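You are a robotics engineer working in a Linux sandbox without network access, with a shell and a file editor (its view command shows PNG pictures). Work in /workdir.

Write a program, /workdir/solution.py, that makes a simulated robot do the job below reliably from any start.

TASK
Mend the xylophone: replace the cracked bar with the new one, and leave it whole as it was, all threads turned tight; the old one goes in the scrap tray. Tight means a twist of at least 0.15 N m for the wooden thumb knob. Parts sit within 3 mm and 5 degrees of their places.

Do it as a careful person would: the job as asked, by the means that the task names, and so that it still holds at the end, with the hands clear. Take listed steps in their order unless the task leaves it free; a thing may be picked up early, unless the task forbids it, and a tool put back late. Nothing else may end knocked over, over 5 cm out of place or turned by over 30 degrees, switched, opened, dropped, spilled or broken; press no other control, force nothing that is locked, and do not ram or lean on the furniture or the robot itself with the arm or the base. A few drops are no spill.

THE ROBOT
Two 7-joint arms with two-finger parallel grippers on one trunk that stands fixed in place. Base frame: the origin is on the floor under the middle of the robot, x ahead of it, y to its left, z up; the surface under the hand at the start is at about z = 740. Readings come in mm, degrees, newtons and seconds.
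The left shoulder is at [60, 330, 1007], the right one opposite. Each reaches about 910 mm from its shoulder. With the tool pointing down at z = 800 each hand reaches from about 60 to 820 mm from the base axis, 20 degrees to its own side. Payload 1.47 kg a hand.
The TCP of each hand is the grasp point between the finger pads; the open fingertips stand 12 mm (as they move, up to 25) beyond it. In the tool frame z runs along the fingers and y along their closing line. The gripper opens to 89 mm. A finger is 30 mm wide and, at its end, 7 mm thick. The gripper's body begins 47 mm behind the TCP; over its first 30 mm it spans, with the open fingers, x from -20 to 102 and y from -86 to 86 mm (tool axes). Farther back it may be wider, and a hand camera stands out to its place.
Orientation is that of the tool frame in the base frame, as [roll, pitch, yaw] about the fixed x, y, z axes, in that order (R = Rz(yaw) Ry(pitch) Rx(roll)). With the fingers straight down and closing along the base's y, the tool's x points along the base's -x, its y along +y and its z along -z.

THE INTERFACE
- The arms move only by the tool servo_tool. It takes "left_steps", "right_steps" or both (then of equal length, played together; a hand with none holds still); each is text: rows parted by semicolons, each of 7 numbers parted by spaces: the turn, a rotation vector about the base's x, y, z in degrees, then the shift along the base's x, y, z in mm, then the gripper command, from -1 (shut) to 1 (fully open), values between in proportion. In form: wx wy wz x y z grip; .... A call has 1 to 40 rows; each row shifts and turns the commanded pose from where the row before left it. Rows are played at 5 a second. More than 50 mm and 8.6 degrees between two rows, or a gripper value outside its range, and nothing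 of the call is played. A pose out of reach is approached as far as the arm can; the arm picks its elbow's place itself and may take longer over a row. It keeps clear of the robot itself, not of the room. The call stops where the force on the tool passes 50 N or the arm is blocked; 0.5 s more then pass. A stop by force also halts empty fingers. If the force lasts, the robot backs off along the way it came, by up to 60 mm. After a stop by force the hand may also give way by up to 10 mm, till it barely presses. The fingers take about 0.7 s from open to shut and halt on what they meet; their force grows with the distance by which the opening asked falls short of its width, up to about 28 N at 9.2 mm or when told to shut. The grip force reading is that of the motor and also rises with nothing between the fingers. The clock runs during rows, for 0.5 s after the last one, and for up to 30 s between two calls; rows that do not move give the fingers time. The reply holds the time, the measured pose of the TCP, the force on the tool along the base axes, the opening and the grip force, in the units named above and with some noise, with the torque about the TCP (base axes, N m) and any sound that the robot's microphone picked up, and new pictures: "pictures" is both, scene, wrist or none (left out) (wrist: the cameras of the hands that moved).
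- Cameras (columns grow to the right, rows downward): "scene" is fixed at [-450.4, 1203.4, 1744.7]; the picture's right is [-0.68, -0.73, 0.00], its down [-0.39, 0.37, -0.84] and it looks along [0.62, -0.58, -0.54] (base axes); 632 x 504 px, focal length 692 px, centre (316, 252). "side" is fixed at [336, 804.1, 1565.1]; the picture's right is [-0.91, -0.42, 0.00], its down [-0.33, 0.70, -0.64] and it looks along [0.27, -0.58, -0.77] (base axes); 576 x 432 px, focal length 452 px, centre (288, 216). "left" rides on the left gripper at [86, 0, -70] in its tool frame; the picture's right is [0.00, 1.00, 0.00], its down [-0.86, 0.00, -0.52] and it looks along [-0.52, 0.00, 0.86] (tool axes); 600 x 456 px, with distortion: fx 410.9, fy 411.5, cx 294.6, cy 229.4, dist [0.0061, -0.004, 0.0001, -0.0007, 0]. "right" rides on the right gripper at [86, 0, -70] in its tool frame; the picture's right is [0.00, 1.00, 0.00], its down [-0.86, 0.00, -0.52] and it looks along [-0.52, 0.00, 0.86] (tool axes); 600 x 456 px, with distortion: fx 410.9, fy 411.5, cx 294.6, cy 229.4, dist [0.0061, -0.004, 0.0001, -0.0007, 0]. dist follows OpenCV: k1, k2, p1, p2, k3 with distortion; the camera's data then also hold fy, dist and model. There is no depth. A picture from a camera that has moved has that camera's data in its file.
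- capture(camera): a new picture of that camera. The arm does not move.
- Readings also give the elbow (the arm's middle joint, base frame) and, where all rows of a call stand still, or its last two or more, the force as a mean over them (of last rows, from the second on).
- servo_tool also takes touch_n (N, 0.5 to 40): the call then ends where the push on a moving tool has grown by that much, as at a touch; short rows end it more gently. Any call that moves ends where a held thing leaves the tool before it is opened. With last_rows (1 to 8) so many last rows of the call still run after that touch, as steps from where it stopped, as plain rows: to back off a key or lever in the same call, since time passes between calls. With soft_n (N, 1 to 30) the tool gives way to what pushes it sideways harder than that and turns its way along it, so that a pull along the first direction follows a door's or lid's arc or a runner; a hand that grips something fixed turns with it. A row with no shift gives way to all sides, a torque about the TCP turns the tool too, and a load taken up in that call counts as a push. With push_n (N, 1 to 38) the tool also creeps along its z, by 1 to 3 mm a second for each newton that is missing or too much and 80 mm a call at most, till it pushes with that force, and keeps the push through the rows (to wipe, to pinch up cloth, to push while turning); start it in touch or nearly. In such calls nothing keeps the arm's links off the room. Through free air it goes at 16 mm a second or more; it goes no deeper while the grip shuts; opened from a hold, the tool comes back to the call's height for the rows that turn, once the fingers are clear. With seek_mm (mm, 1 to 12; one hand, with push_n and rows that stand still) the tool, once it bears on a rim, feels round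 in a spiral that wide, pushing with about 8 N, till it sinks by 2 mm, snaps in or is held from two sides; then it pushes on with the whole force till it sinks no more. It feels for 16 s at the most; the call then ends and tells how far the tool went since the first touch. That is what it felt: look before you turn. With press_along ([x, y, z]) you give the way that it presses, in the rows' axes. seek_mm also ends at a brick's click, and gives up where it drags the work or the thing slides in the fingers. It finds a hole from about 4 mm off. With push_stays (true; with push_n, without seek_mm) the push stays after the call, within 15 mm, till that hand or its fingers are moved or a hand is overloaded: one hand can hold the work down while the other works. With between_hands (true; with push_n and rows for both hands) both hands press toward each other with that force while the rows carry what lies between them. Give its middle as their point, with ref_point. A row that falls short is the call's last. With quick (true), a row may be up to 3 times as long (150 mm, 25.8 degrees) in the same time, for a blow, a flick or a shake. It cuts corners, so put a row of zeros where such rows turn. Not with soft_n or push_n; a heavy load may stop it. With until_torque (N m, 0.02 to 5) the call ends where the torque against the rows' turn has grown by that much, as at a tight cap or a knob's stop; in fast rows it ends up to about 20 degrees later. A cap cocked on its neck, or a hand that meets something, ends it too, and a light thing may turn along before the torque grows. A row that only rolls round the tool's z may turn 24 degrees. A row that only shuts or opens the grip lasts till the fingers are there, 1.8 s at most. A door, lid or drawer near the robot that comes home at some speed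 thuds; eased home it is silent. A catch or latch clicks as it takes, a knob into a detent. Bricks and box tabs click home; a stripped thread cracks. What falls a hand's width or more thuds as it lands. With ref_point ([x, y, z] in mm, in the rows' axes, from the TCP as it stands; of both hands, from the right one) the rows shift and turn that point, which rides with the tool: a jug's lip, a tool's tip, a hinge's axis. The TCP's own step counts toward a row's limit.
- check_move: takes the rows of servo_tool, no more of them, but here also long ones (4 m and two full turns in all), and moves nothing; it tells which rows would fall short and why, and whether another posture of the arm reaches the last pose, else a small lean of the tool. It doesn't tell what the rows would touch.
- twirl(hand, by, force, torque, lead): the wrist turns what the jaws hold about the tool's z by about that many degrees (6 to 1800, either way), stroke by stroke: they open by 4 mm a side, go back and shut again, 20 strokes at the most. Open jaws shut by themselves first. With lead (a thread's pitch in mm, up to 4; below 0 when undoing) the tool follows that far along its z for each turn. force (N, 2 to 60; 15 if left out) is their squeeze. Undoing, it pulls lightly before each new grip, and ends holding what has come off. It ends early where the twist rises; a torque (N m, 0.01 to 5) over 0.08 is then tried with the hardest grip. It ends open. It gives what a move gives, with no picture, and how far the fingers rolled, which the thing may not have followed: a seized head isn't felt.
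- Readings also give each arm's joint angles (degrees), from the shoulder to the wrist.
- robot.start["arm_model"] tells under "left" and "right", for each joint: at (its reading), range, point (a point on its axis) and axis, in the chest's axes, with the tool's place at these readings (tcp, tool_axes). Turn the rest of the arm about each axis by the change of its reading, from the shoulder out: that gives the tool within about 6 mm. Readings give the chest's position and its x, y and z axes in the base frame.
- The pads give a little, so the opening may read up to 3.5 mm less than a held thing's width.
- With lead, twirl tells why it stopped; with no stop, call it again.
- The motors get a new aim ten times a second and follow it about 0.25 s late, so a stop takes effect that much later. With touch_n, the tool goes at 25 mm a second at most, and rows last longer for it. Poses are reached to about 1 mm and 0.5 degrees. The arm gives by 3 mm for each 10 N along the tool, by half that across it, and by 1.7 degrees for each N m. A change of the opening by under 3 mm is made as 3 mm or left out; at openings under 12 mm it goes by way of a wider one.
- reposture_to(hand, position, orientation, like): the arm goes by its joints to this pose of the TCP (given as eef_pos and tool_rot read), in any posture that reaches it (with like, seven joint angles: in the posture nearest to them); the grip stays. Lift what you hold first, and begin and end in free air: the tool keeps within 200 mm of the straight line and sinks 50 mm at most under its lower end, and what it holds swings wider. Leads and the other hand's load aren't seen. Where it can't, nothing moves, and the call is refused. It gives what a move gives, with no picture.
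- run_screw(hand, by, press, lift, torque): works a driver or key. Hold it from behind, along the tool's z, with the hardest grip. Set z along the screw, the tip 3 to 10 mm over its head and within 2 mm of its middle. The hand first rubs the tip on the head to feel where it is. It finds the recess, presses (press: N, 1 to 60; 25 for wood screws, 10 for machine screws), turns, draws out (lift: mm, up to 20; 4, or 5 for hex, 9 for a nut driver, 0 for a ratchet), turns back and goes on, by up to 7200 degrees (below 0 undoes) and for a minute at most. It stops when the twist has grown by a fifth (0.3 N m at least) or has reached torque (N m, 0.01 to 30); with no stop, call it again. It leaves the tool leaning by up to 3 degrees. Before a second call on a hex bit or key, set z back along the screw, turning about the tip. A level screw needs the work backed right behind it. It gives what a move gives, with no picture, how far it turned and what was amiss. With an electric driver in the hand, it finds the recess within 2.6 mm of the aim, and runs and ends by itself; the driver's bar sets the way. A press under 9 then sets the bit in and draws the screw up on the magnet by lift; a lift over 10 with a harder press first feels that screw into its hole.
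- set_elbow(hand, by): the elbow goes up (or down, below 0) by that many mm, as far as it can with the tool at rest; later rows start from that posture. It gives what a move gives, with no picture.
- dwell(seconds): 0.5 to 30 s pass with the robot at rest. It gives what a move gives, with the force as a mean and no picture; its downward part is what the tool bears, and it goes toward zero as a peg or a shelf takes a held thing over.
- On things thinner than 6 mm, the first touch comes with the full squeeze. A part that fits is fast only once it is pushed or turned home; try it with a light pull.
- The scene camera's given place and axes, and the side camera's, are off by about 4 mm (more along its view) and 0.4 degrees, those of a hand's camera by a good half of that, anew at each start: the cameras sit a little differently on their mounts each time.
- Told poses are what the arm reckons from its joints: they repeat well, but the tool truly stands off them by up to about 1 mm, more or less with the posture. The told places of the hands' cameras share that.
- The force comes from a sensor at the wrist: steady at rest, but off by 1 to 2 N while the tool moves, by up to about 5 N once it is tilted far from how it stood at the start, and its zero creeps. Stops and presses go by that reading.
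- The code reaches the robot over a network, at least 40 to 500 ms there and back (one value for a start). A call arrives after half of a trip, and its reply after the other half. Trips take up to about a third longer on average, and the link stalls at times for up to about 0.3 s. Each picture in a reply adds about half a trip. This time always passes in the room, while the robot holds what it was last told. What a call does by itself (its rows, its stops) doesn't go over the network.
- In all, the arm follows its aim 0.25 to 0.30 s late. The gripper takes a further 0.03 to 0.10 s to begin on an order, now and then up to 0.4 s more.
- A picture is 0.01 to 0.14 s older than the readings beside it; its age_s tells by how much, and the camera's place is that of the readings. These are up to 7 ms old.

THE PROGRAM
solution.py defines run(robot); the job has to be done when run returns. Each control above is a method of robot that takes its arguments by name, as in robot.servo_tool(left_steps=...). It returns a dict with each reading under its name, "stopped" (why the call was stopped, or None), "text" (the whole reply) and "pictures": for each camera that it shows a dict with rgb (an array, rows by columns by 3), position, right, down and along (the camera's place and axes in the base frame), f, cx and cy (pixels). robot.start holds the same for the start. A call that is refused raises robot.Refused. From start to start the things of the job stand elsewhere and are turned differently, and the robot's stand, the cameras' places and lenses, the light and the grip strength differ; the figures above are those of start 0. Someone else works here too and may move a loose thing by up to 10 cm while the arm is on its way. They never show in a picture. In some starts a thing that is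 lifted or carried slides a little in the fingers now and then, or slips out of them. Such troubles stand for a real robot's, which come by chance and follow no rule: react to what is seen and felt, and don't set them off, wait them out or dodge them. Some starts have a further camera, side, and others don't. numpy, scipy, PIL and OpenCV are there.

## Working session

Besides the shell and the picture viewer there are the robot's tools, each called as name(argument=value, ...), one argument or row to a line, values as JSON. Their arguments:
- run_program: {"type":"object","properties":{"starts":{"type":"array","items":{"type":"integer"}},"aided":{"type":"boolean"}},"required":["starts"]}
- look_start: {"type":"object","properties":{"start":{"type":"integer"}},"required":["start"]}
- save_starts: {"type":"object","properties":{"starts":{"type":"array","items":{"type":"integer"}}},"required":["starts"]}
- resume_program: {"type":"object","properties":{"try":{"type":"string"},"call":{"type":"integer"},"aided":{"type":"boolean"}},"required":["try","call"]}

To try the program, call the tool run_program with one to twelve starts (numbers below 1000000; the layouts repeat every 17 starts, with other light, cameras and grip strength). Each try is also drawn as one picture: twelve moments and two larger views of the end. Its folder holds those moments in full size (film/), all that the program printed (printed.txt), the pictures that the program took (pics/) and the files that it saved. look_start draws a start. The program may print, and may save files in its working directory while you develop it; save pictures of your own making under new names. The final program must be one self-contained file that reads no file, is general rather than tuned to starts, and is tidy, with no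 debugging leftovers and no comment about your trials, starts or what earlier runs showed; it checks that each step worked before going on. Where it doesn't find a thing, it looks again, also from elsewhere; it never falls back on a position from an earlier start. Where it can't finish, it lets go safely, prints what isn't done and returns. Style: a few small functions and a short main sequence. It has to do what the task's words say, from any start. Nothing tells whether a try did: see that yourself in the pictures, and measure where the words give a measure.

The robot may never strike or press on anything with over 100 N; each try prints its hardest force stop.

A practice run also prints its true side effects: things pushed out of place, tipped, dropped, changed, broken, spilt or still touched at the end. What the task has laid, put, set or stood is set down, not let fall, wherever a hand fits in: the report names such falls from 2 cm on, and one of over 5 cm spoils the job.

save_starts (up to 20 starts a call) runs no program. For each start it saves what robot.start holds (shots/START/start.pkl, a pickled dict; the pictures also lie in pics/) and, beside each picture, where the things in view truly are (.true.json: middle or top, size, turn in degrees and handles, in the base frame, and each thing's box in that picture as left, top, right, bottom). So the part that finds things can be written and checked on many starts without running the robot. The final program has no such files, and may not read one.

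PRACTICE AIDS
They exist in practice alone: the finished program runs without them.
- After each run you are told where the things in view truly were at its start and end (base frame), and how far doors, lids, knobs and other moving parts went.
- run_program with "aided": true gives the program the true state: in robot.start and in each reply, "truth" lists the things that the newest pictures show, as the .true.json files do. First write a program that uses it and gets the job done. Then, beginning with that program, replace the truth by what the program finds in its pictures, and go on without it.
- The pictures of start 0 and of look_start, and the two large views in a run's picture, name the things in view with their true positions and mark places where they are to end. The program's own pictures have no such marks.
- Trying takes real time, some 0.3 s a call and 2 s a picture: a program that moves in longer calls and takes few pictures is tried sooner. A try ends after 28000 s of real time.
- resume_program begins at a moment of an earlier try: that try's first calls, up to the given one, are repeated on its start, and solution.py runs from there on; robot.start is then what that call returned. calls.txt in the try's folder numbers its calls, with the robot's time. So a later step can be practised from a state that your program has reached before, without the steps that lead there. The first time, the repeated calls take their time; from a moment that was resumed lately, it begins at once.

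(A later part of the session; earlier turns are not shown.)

View /workdir/dev/m_scene_0.jpg

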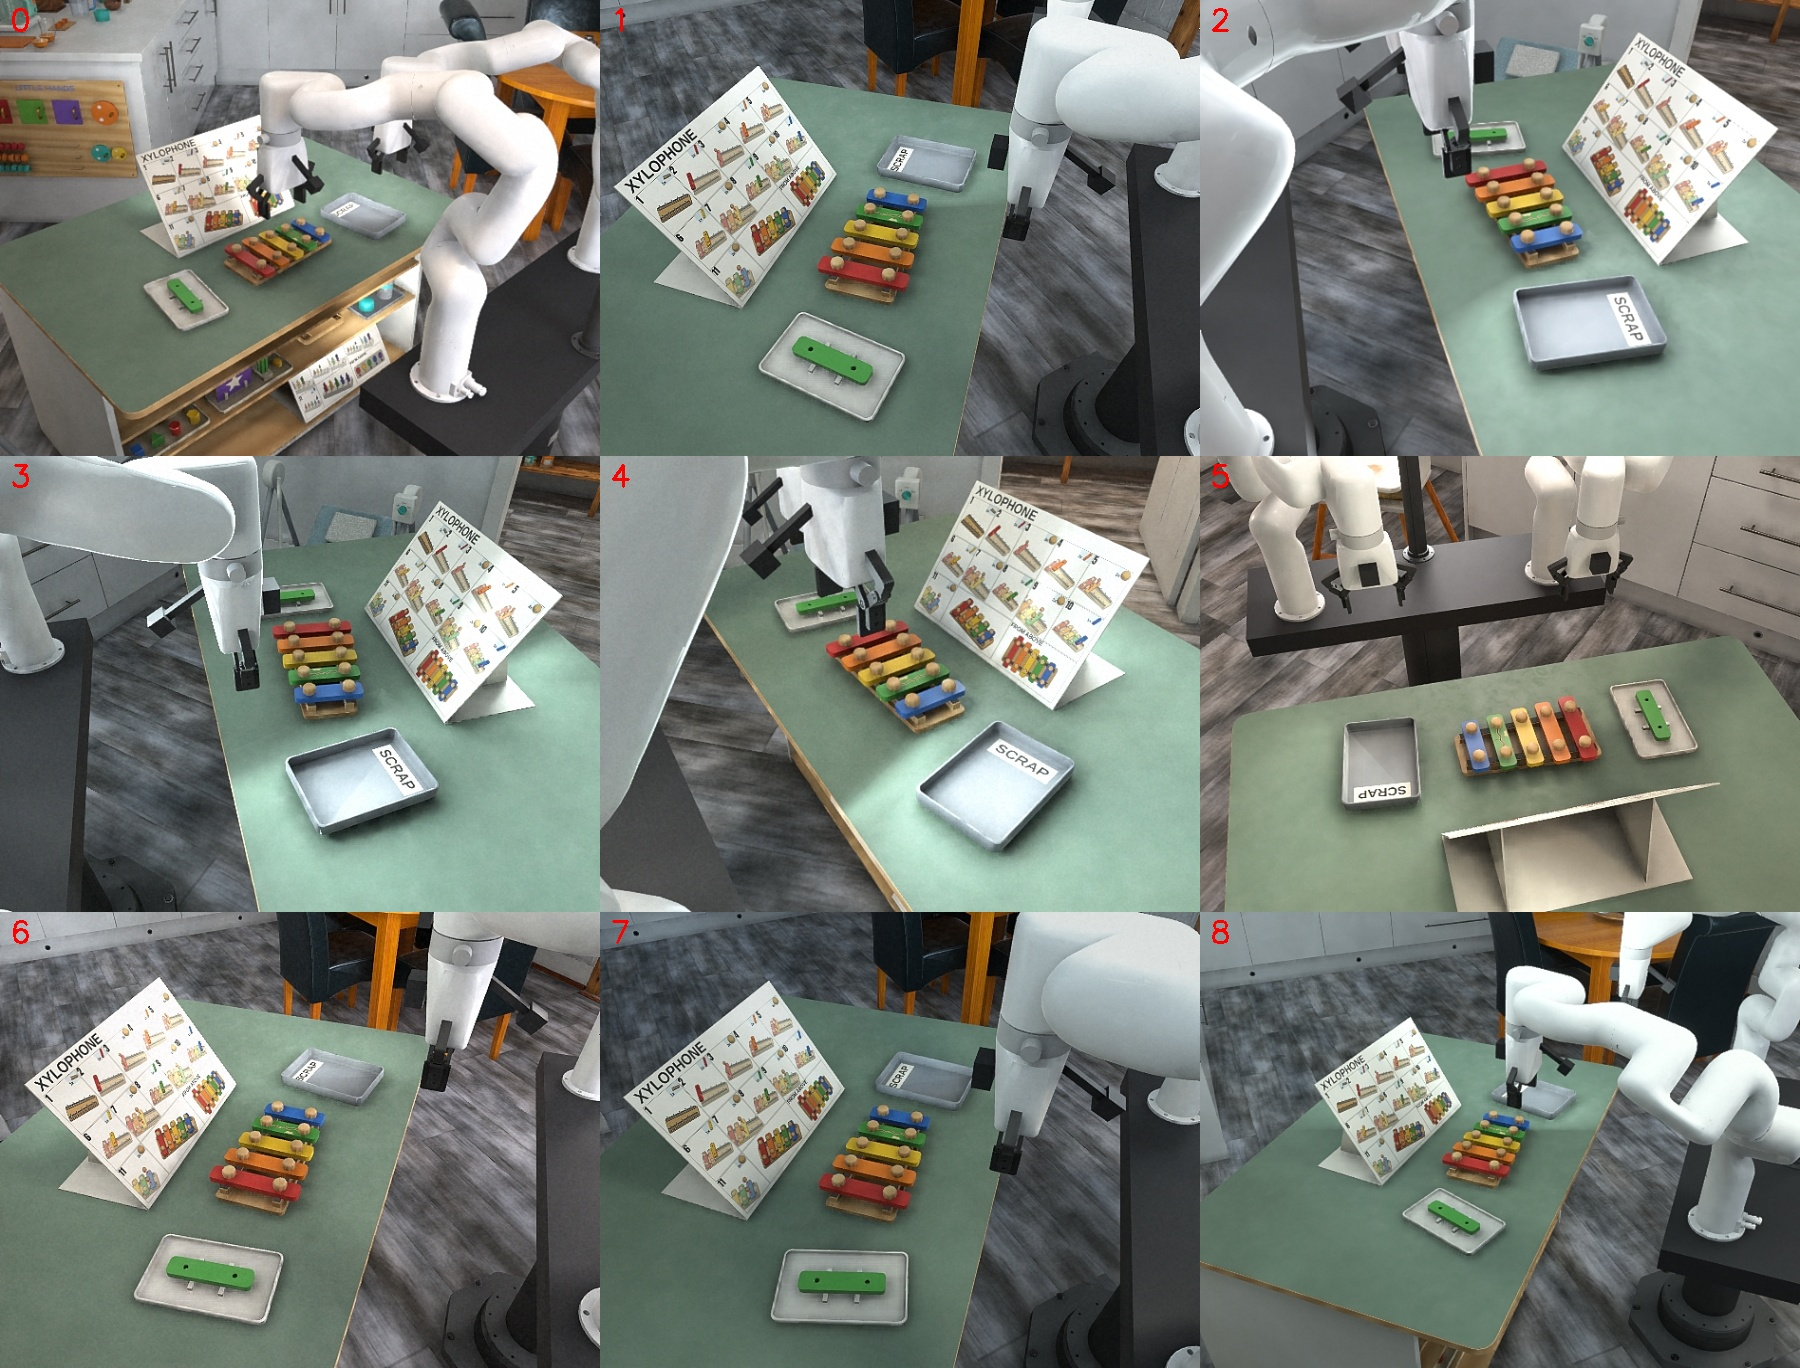

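View /workdir/dev/m_left_0.jpg

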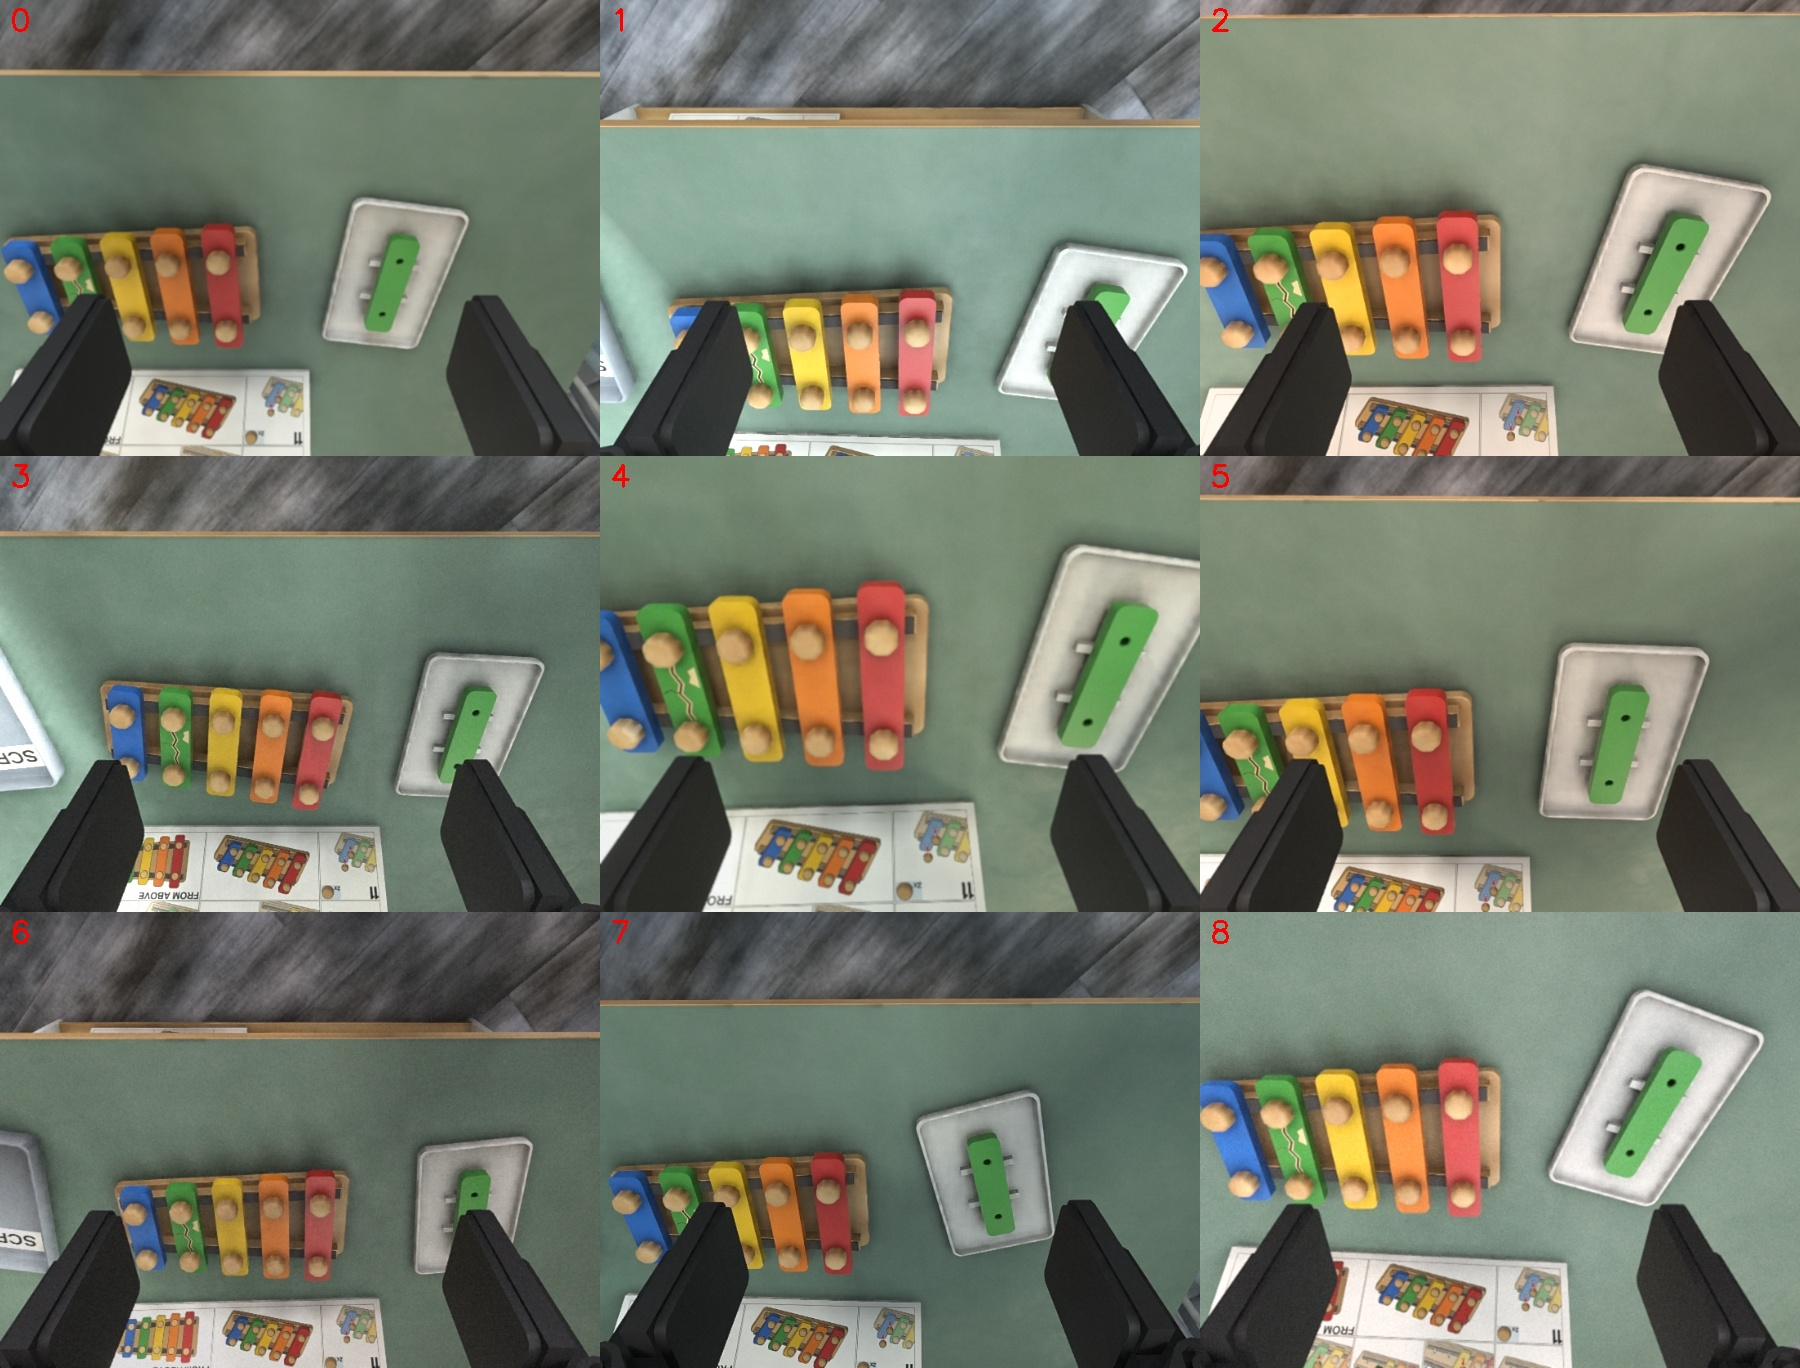

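View /workdir/dev/m_right_0.jpg

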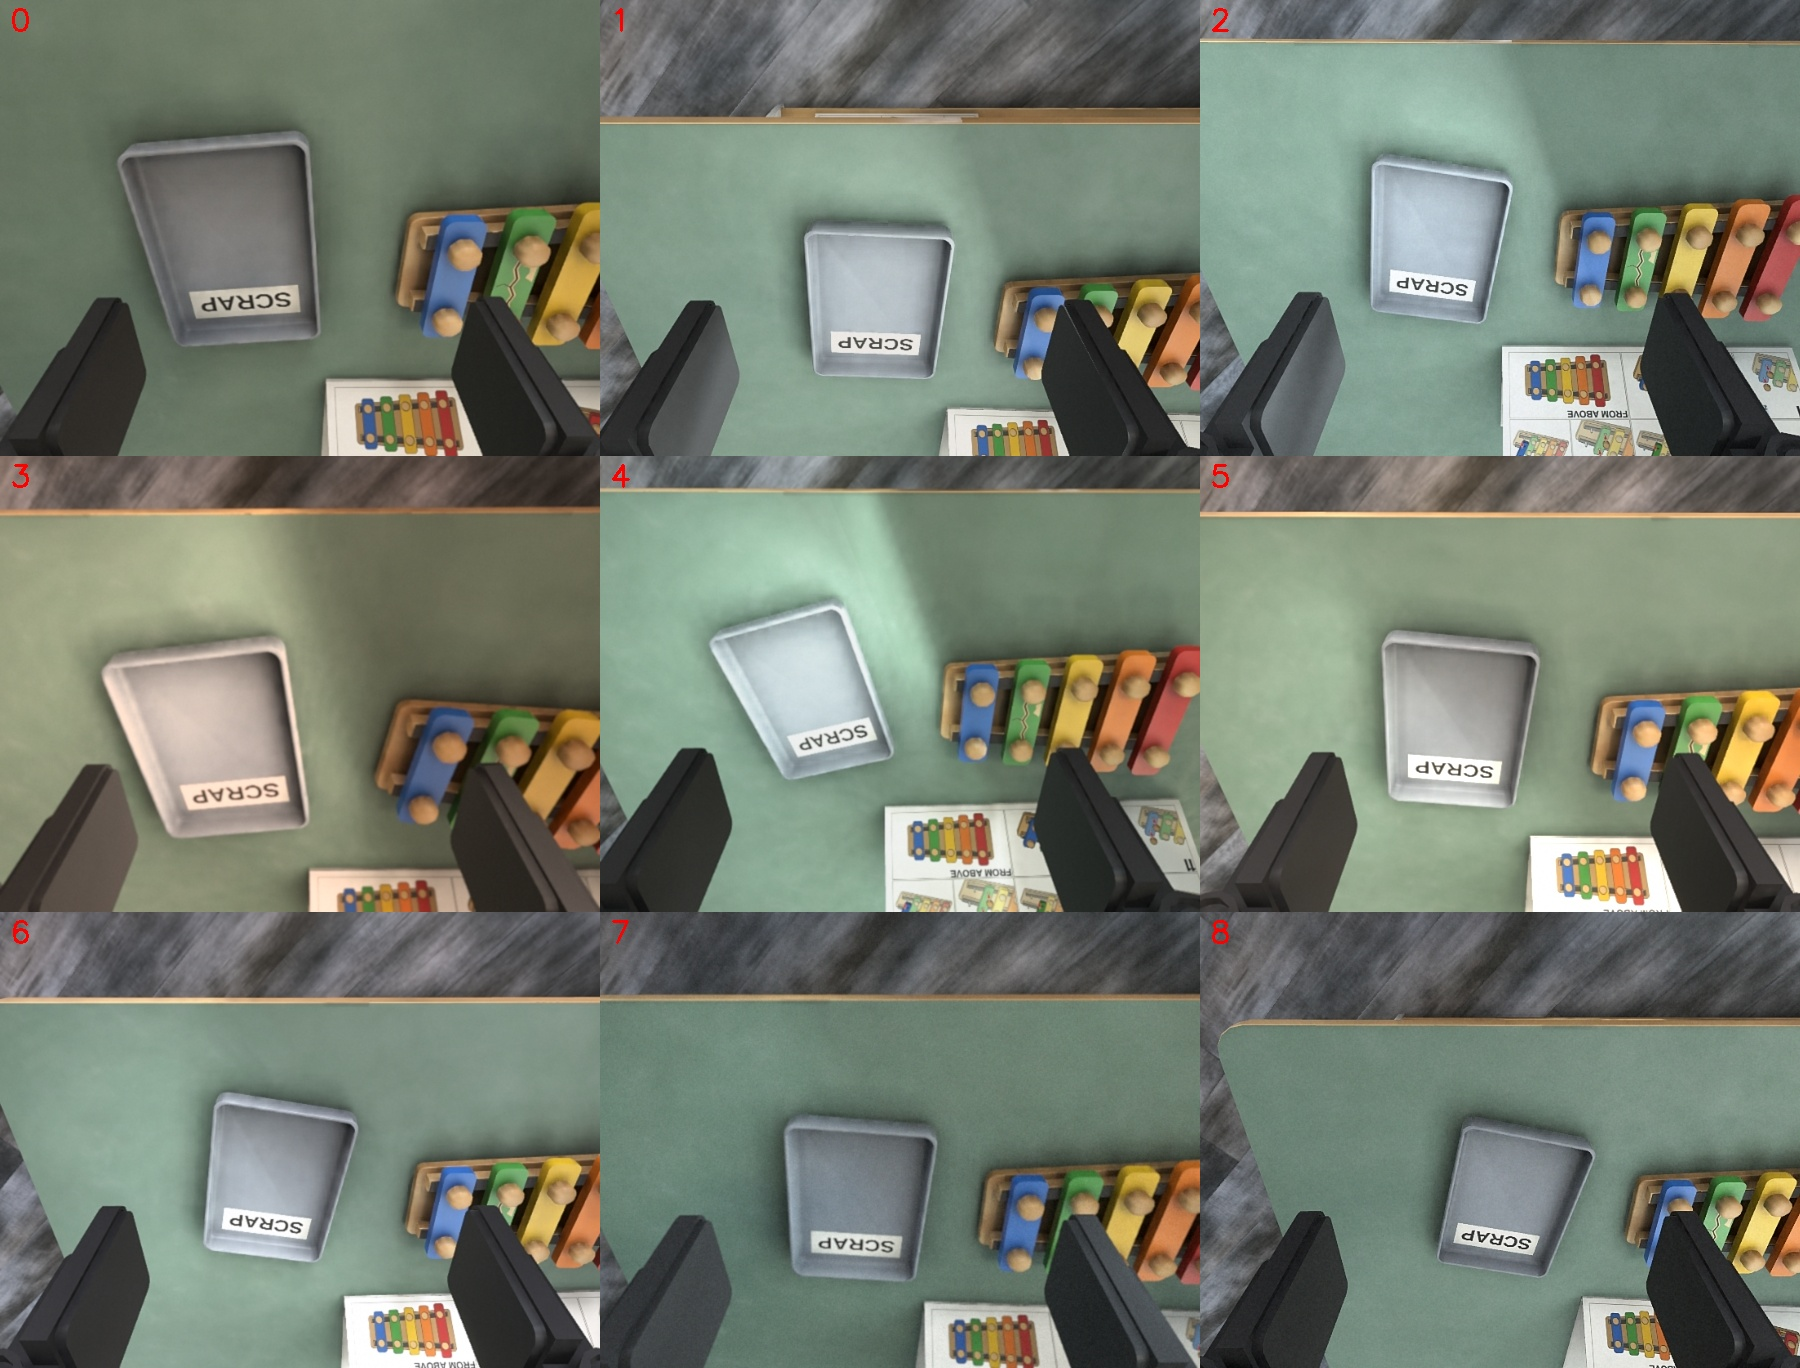

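View /workdir/dev/m_scene_1.jpg

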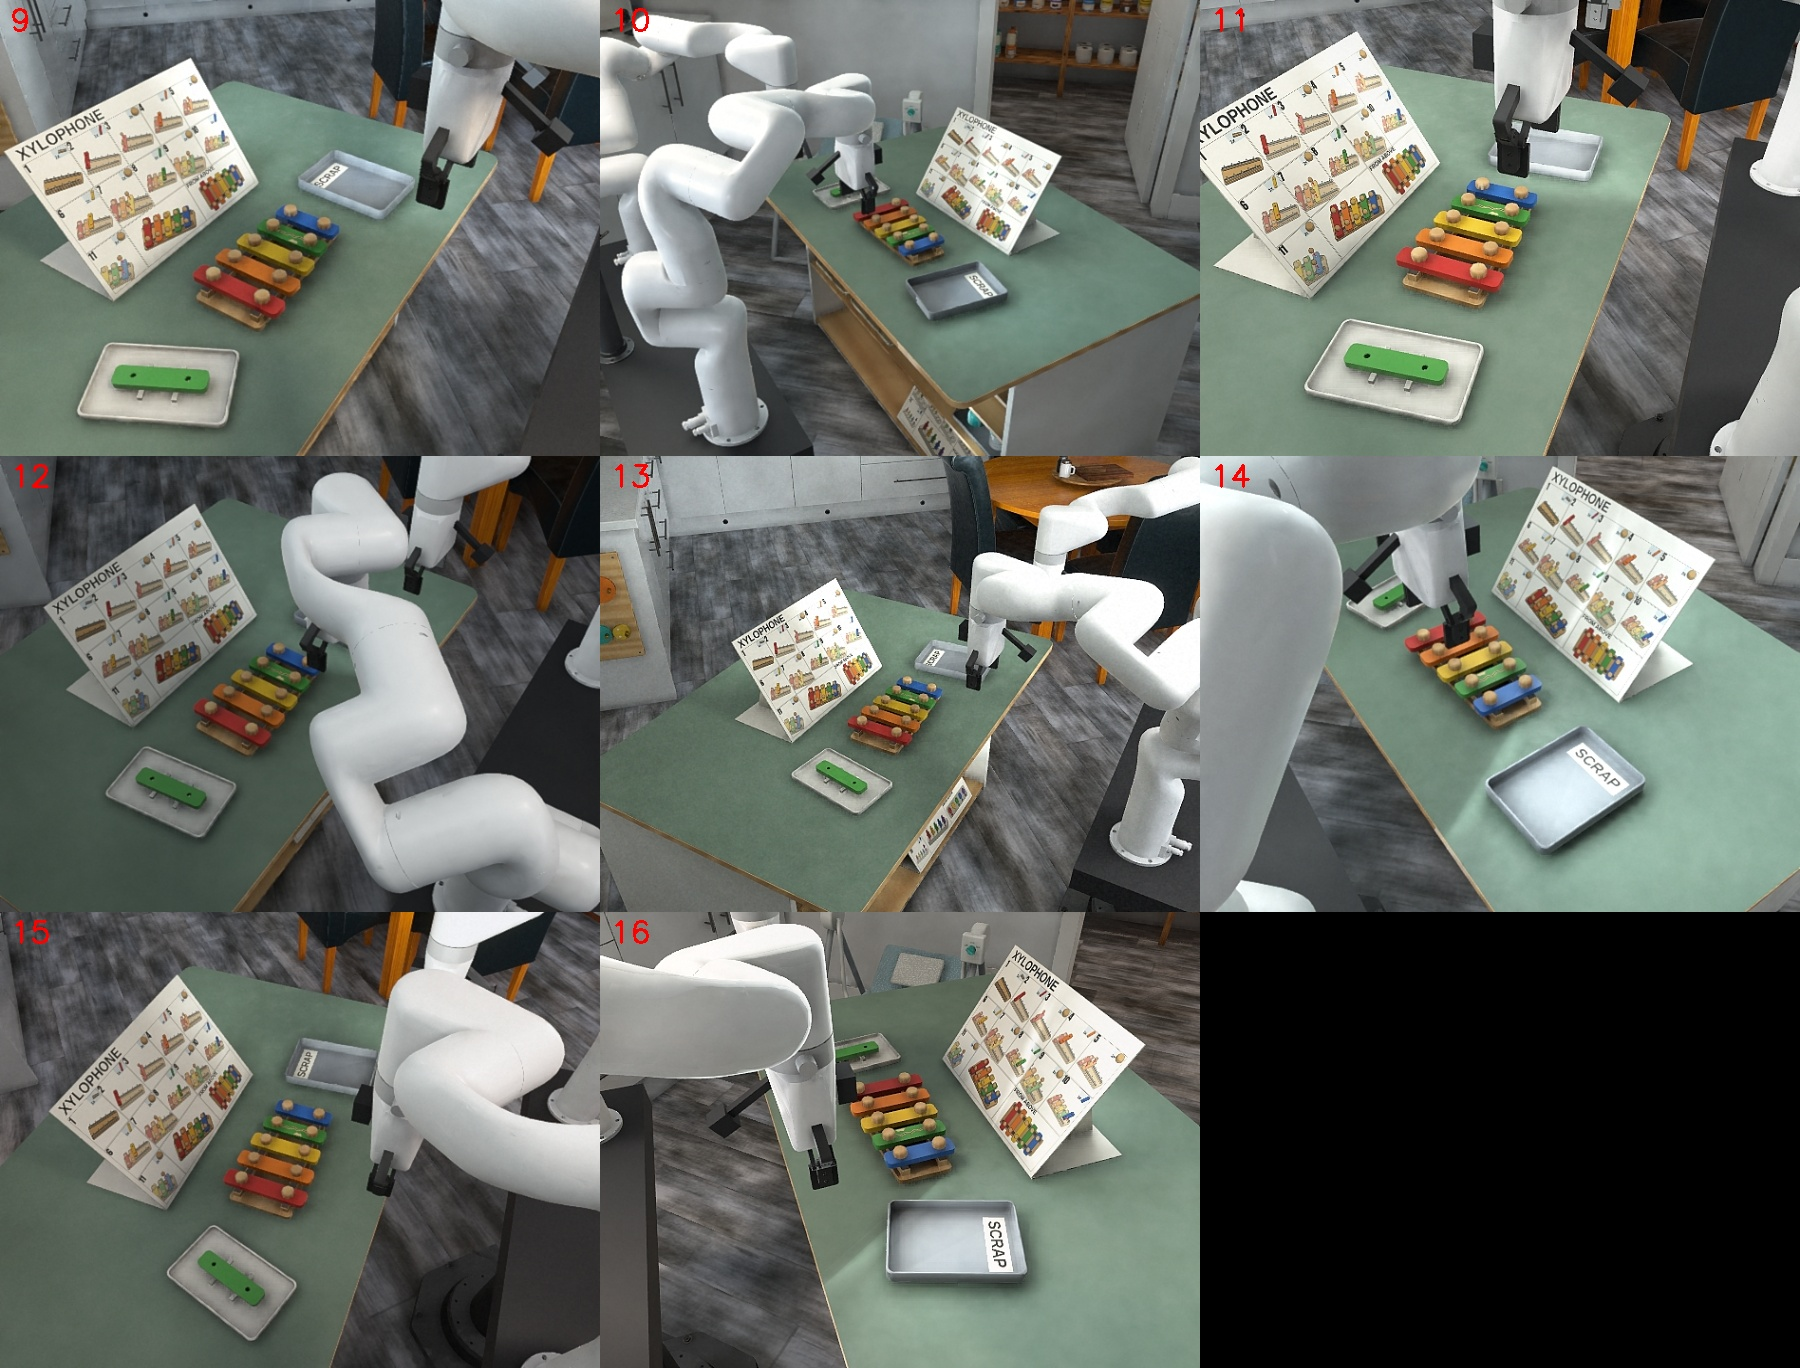

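```bash
cd /workdir; cat > dev/lib.py <<'EOF'
import numpy as np, cv2, pickle
from scipy.spatial.transform import Rotation as Rot

def down(yaw=0.0, pitch=0.0, roll=0.0):
    return Rot.from_euler('z', yaw, degrees=True) * Rot.from_euler('x', roll, degrees=True) * Rot.from_euler('y', pitch, degrees=True) * Rot.from_euler('y', 180, degrees=True)

class Arm:
    def __init__(s, robot, name):
        s.robot, s.name = robot, name
        s.last = robot.start
        s.grip = 1.0
        s.n = 0
    @property
    def pos(s): return np.array(s.last[s.name + '_eef_pos'], float)
    @property
    def rot(s): return Rot.from_euler('xyz', s.last[s.name + '_tool_rot'], degrees=True)
    @property
    def force(s): return np.array(s.last[s.name + '_ft_force'], float)
    @property
    def torque(s): return np.array(s.last[s.name + '_torque'], float)
    @property
    def opening(s): return s.last[s.name + '_opening']
    def rows(s, rows, **kw):
        txt = '; '.join(' '.join('%.3f' % v for v in r) for r in rows)
        s.last = s.robot.servo_tool(**{s.name + '_steps': txt}, **kw)
        s.log('rows')
        return s.last
    def log(s, tag):
        l = s.last
        print(tag, s.name, 't', l['time'], 'pos', s.pos, 'rot', l[s.name+'_tool_rot'], 'F', s.force, 'T', s.torque, 'open', s.opening, 'gf', l[s.name+'_grasp_force'], 'J', l[s.name+'_joint angles'], 'stop', l['stopped'], {k: v for k, v in l.items() if not k.startswith(('left','right','chest','pictures','text','time','stopped','truth','arm_model'))})
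    def go(s, p=None, R=None, opening=None, step=40, astep=8, hold=1, **kw):
        if opening is not None: s.grip = float(np.clip(opening / 89 * 2 - 1, -1, 1))
        d = np.zeros(3) if p is None else np.array(p, float) - s.pos
        w = np.zeros(3) if R is None else (R * s.rot.inv()).as_rotvec(degrees=True)
        n = max(1, int(np.ceil(np.linalg.norm(d) / step)), int(np.ceil(np.linalg.norm(w) / astep)))
        rows = [[*(w / n), *(d / n), s.grip]] * n + [[0]*6 + [s.grip]] * hold
        return s.rows(rows, **kw)
    def snap(s, tag, cam=None):
        r = s.robot.capture(camera=cam or s.name)
        pic = r['pictures'][cam or s.name]
        pickle.dump({'pic': pic, 'pos': s.pos, 'rot': s.rot.as_matrix(), 'truth': r.get('truth'), 'opening': s.opening}, open(tag + '.pkl', 'wb'))
        return pic
EOF
cat > dev/e1.py <<'EOF'
def run(robot):
    L = Arm(robot, 'left')
    print(robot.start.get('truth'))
    # card
    L.go([600, 255, 1000], down(0, -35)); L.snap('card')
    L.go([680, 340, 960], down(0, -35)); L.snap('card1')
    L.go([680, 170, 960], down(0, -35)); L.snap('card2')
    L.go([600, 201, 900], down(0)); L.snap('top1')
    L.go([600, 201, 840], down(0)); L.snap('top2')
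    L.go([641, 201, 900], down(0, 25)); L.snap('top3')
    L.go([560, 201, 850], down(0, -25)); L.snap('side1')
    print(L.last['text'])
    L.go([600, 255, 950], down(0))
    L.go([620, 558, 880], down(0)); L.snap('new1')
    L.go([620, 558, 830], down(0)); L.snap('new2')
EOF
cat dev/lib.py dev/e1.py > solution.py
```

```text
(no output)
```

run_program(
  starts=[0],
  aided=true,
)

```text
start 0: the program ran to its end; ended at 27 s after 19 calls; force stops 0; side effects: none; picture: runs/002_start0/film.png
truly, at the start (base frame, mm): toy xylophone middle [641.0, 255.0, 765.0], turned -90.0 degrees; red bar middle [641.0, 363.0, 776.0], turned -90.0 degrees; orange bar middle [641.0, 309.0, 776.0], turned -90.0 degrees; yellow bar middle [641.0, 255.0, 776.0], turned -90.0 degrees; new bar middle [647.0, 558.0, 758.0], turned -98.0 degrees; blue bar middle [641.0, 147.0, 776.0], turned -90.0 degrees; wooden thumb knob middle [591.0, 363.0, 790.0], turned -90.0 degrees; wooden thumb knob middle [690.0, 363.0, 790.0], turned -90.0 degrees; wooden thumb knob middle [594.0, 309.0, 790.0], turned -90.0 degrees; wooden thumb knob middle [687.0, 309.0, 790.0], turned -90.0 degrees; wooden thumb knob middle [597.0, 255.0, 790.0], turned -90.0 degrees; wooden thumb knob middle [684.0, 255.0, 790.0], turned -90.0 degrees; wooden thumb knob middle [600.0, 201.0, 790.0], turned -90.0 degrees; wooden thumb knob middle [681.0, 201.0, 790.0], turned -90.0 degrees; wooden thumb knob middle [603.0, 147.0, 790.0], turned -90.0 degrees; wooden thumb knob middle [678.0, 147.0, 790.0], turned -90.0 degrees
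truly, at the end (base frame, mm): toy xylophone middle [641.0, 255.0, 765.0], turned -90.0 degrees; red bar middle [641.0, 363.0, 776.0], turned -90.0 degrees; orange bar middle [641.0, 309.0, 776.0], turned -90.0 degrees; yellow bar middle [641.0, 255.0, 776.0], turned -90.0 degrees; new bar middle [647.0, 558.0, 758.0], turned -98.0 degrees; blue bar middle [641.0, 147.0, 776.0], turned -90.0 degrees; wooden thumb knob middle [591.0, 363.0, 790.0], turned -90.0 degrees; wooden thumb knob middle [690.0, 363.0, 790.0], turned -90.0 degrees; wooden thumb knob middle [594.0, 309.0, 790.0], turned -90.0 degrees; wooden thumb knob middle [687.0, 309.0, 790.0], turned -90.0 degrees; wooden thumb knob middle [597.0, 255.0, 790.0], turned -90.0 degrees; wooden thumb knob middle [684.0, 255.0, 790.0], turned -90.0 degrees; wooden thumb knob middle [600.0, 201.0, 790.0], turned -90.0 degrees; wooden thumb knob middle [681.0, 201.0, 790.0], turned -90.0 degrees; wooden thumb knob middle [603.0, 147.0, 790.0], turned -90.0 degrees; wooden thumb knob middle [678.0, 147.0, 790.0], turned -90.0 degrees
.9, -179.9] F [-0.2  0.   0. ] T [ 0.   -0.02  0.  ] open 88.8 gf 0.1 J [-124.6, -20.9, 122.0, 116.9, 45.1, 21.3, 146.6] stop None {}
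rows left t 7.9 pos [680.  169.2 959.9] rot [179.8, 35.3, 179.9] F [-0.2  0.1  0. ] T [-0.01 -0.02 -0.01] open 88.8 gf 0.0 J [-101.7, -35.8, 111.5, 110.9, 47.8, 25.9, 165.7] stop None {}
rows left t 10.6 pos [600.  202.1 900. ] rot [-179.8, 0.0, -180.0] F [ 0.2  0.2 -0.1] T [-0.03  0.02  0.  ] open 88.8 gf 0.0 J [-113.5, -38.4, 113.6, 100.6, 38.4, 67.2, 168.5] stop None {}
rows left t 12.9 pos [600.3 201.  839.8] rot [-179.8, 0.0, -180.0] F [ 0.   0.2 -0.2] T [-0.03  0.    0.  ] open 88.8 gf 0.0 J [-116.5, -42.3, 119.3, 103.7, 42.7, 60.3, 166.1] stop None {}
rows left t 16.3 pos [640.5 202.1 899.5] rot [179.6, -25.0, -180.0] F [ 0.   0.3 -0.3] T [-0.02  0.02  0.01] open 88.8 gf 0.1 J [-154.3, -78.3, 81.9, 28.4, 89.3, 129.1, 175.6] stop None {}
rows left t 18.5 pos [623.9 200.  890.1] rot [179.7, -14.3, 179.8] F [ 0.5  0.1 -0.2] T [-0.03  0.09  0.  ] open 88.8 gf 0.0 J [-128.7, -84.6, 74.2, 69.9, 84.6, 120.0, 158.1] stop None {}
time: 18.5
left_eef_pos: [623.9, 200.0, 890.1]
left_tool_rot: [179.7, -14.3, 179.8]
left_ft_force: [0.5, 0.1, -0.2]
left_torque: [-0.03, 0.09, 0.0]
left_opening: 88.8
left_grasp_force: 0.0
left_joint angles: [-128.7, -84.6, 74.2, 69.9, 84.6, 120.0, 158.1]
left_elbow: [281.1, 135.0, 1049.0]
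left hand out of reach, approached as far as the arm can: row 2 (row 2: the arm would meet the other arm; short by 7.0 mm and 4.0 degrees)
right_eef_pos: [495.7, 7.4, 996.3]
right_tool_rot: [180.0, 0.1, -180.0]
right_ft_force: [0.0, 0.1, 0.0]
right_torque: [-0.02, -0.02, 0.0]
right_opening: 88.8
right_grasp_force: 0.1
right_joint angles: [22.7, 15.3, 17.5, 93.6, -4.9, 71.7, -138.9]
right_elbow: [169.9, -267.0, 1276.0]
left joints allow a turn about the tool's z of: [330.0, 0.0]
chest position: [-0.3, 0.1, 1006.8]
chest axes: [[1.0, 0.0, 0.0], [0.0, 1.0, 0.0], [0.0, 0.0, 1.0]]
rows left t 20.9 pos [599.7 255.3 949.8] rot [-179.8, -0.1, 179.8] F [ 0.   0.1 -0.2] T [0. 0. 0.] open 88.8 gf 0.0 J [-119.7, -88.5, 63.1, 94.4, 86.3, 116.9, 144.5] stop None {}
rows left t 23.8 pos [619.6 557.6 879.9] rot [180.0, 0.1, -179.9] F [ 0.2 -0.1 -0.1] T [0.01 0.02 0.  ] open 88.8 gf 0.0 J [-154.4, -88.0, 74.1, 84.4, 89.6, 106.0, 120.9] stop None {}
rows left t 25.9 pos [620.4 557.8 830.2] rot [180.0, 0.1, -179.9] F [ 0.1  0.3 -0.2] T [-0.04  0.01  0.  ] open 88.8 gf 0.2 J [-152.8, -91.3, 78.3, 87.0, 92.0, 101.5, 120.5] stop None {}
```

```bash
cd /workdir; ls -R runs/002_start0 | head -60; cat runs/002_start0/calls.txt; cut -c1-260 runs/002_start0/printed.txt | head -8; cd runs/002_start0; python3 -c "
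import cv2,glob,numpy as np
fs=sorted(glob.glob('pics/*left*.png')); print(fs)
"
```

```text
runs/002_start0:
calls.txt
card.pkl
card1.pkl
card2.pkl
film
film.png
new1.pkl
new2.pkl
pics
printed.txt
side1.pkl
solution.py
top1.pkl
top2.pkl
top3.pkl

runs/002_start0/film:
00_0s.png
01_0s.png
02_5s.png
03_5s.png
04_11s.png
05_11s.png
06_16s.png
07_16s.png
08_24s.png
09_24s.png
10_27s.png
11_27s.png

runs/002_start0/pics:
000_left.json
000_left.png
000_right.json
000_right.png
000_scene.json
000_scene.png
000_side.json
000_side.png
002_left.json
002_left.png
004_left.json
004_left.png
007_left.json
007_left.png
010_left.json
010_left.png
012_left.json
012_left.png
015_left.json
015_left.png
017_left.json
017_left.png
021_left.json
021_left.png
023_left.json
023_left.png
1 2.4 s servo_tool
2 2.8 s capture
3 5.0 s servo_tool
4 5.4 s capture
5 7.9 s servo_tool
6 8.3 s capture
7 10.6 s servo_tool
8 11.0 s capture
9 12.9 s servo_tool
10 13.3 s capture
11 16.3 s servo_tool
12 16.7 s capture
13 18.5 s servo_tool
14 18.9 s capture
15 20.9 s servo_tool
16 23.8 s servo_tool
17 24.2 s capture
18 25.9 s servo_tool
19 26.4 s capture
[{'name': 'toy xylophone', 'centre': [641.0, 255.0, 765.0], 'size': [290.0, 135.0, 50.0], 'yaw': -90.0, 'tilt': 0, 'foot_top_z': [740.0, 790.0]}, {'name': 'red bar', 'centre': [641.0, 363.0, 776.0], 'size': [34.0, 172.0, 12.0], 'yaw': -90.0, 'tilt': 0, 'foot_t
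rows left t 2.4 pos [ 599.9  254.3 1000.2] rot [-179.9, 34.9, -179.8] F [ 0.1 -0.1  0. ] T [0.02 0.02 0.  ] open 88.8 gf 0.0 J [-61.8, -16.5, 70.0, 131.8, 24.5, 20.8, 172.0] stop None {}
rows left t 5.0 pos [680.1 340.4 960.2] rot [-180.0, 34.9, -179.9] F [-0.2  0.   0. ] T [ 0.   -0.02  0.  ] open 88.8 gf 0.1 J [-124.6, -20.9, 122.0, 116.9, 45.1, 21.3, 146.6] stop None {}
rows left t 7.9 pos [680.  169.2 959.9] rot [179.8, 35.3, 179.9] F [-0.2  0.1  0. ] T [-0.01 -0.02 -0.01] open 88.8 gf 0.0 J [-101.7, -35.8, 111.5, 110.9, 47.8, 25.9, 165.7] stop None {}
rows left t 10.6 pos [600.  202.1 900. ] rot [-179.8, 0.0, -180.0] F [ 0.2  0.2 -0.1] T [-0.03  0.02  0.  ] open 88.8 gf 0.0 J [-113.5, -38.4, 113.6, 100.6, 38.4, 67.2, 168.5] stop None {}
rows left t 12.9 pos [600.3 201.  839.8] rot [-179.8, 0.0, -180.0] F [ 0.   0.2 -0.2] T [-0.03  0.    0.  ] open 88.8 gf 0.0 J [-116.5, -42.3, 119.3, 103.7, 42.7, 60.3, 166.1] stop None {}
rows left t 16.3 pos [640.5 202.1 899.5] rot [179.6, -25.0, -180.0] F [ 0.   0.3 -0.3] T [-0.02  0.02  0.01] open 88.8 gf 0.1 J [-154.3, -78.3, 81.9, 28.4, 89.3, 129.1, 175.6] stop None {}
rows left t 18.5 pos [623.9 200.  890.1] rot [179.7, -14.3, 179.8] F [ 0.5  0.1 -0.2] T [-0.03  0.09  0.  ] open 88.8 gf 0.0 J [-128.7, -84.6, 74.2, 69.9, 84.6, 120.0, 158.1] stop None {}
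['pics/000_left.png', 'pics/002_left.png', 'pics/004_left.png', 'pics/007_left.png', 'pics/010_left.png', 'pics/012_left.png', 'pics/015_left.png', 'pics/017_left.png', 'pics/021_left.png', 'pics/023_left.png']
```

```bash
cd /workdir; cat > dev/mont.py <<'EOF'
import sys, cv2, numpy as np, pickle
out=sys.argv[1]; cols=int(sys.argv[2]); scale=float(sys.argv[3]); rot=int(sys.argv[4])
ims=[]
for f in sys.argv[5:]:
    im = pickle.load(open(f,'rb'))['pic']['rgb'][:,:,::-1].copy() if f.endswith('.pkl') else cv2.imread(f)
    if rot: im=im[::-1,::-1].copy()
    im=cv2.resize(im,(int(600*scale),int(456*scale)),interpolation=cv2.INTER_CUBIC if scale>1 else cv2.INTER_AREA)
    cv2.putText(im,'/'.join(f.split('/')[-3:]).replace('pics/','').replace('runs/',''),(5,18),0,0.55,(0,0,255),2)
    ims.append(im)
while len(ims)%cols: ims.append(np.zeros_like(ims[0]))
cv2.imwrite(out,np.vstack([np.hstack(ims[r:r+cols]) for r in range(0,len(ims),cols)]))
EOF
R=runs/002_start0; python3 dev/mont.py dev/a.jpg 2 1.5 1 $R/card.pkl $R/card1.pkl $R/card2.pkl $R/top1.pkl;  python3 dev/mont.py dev/b.jpg 2 1.3 0 $R/top2.pkl $R/top3.pkl $R/new1.pkl $R/new2.pkl
```

```text
(no output)
```

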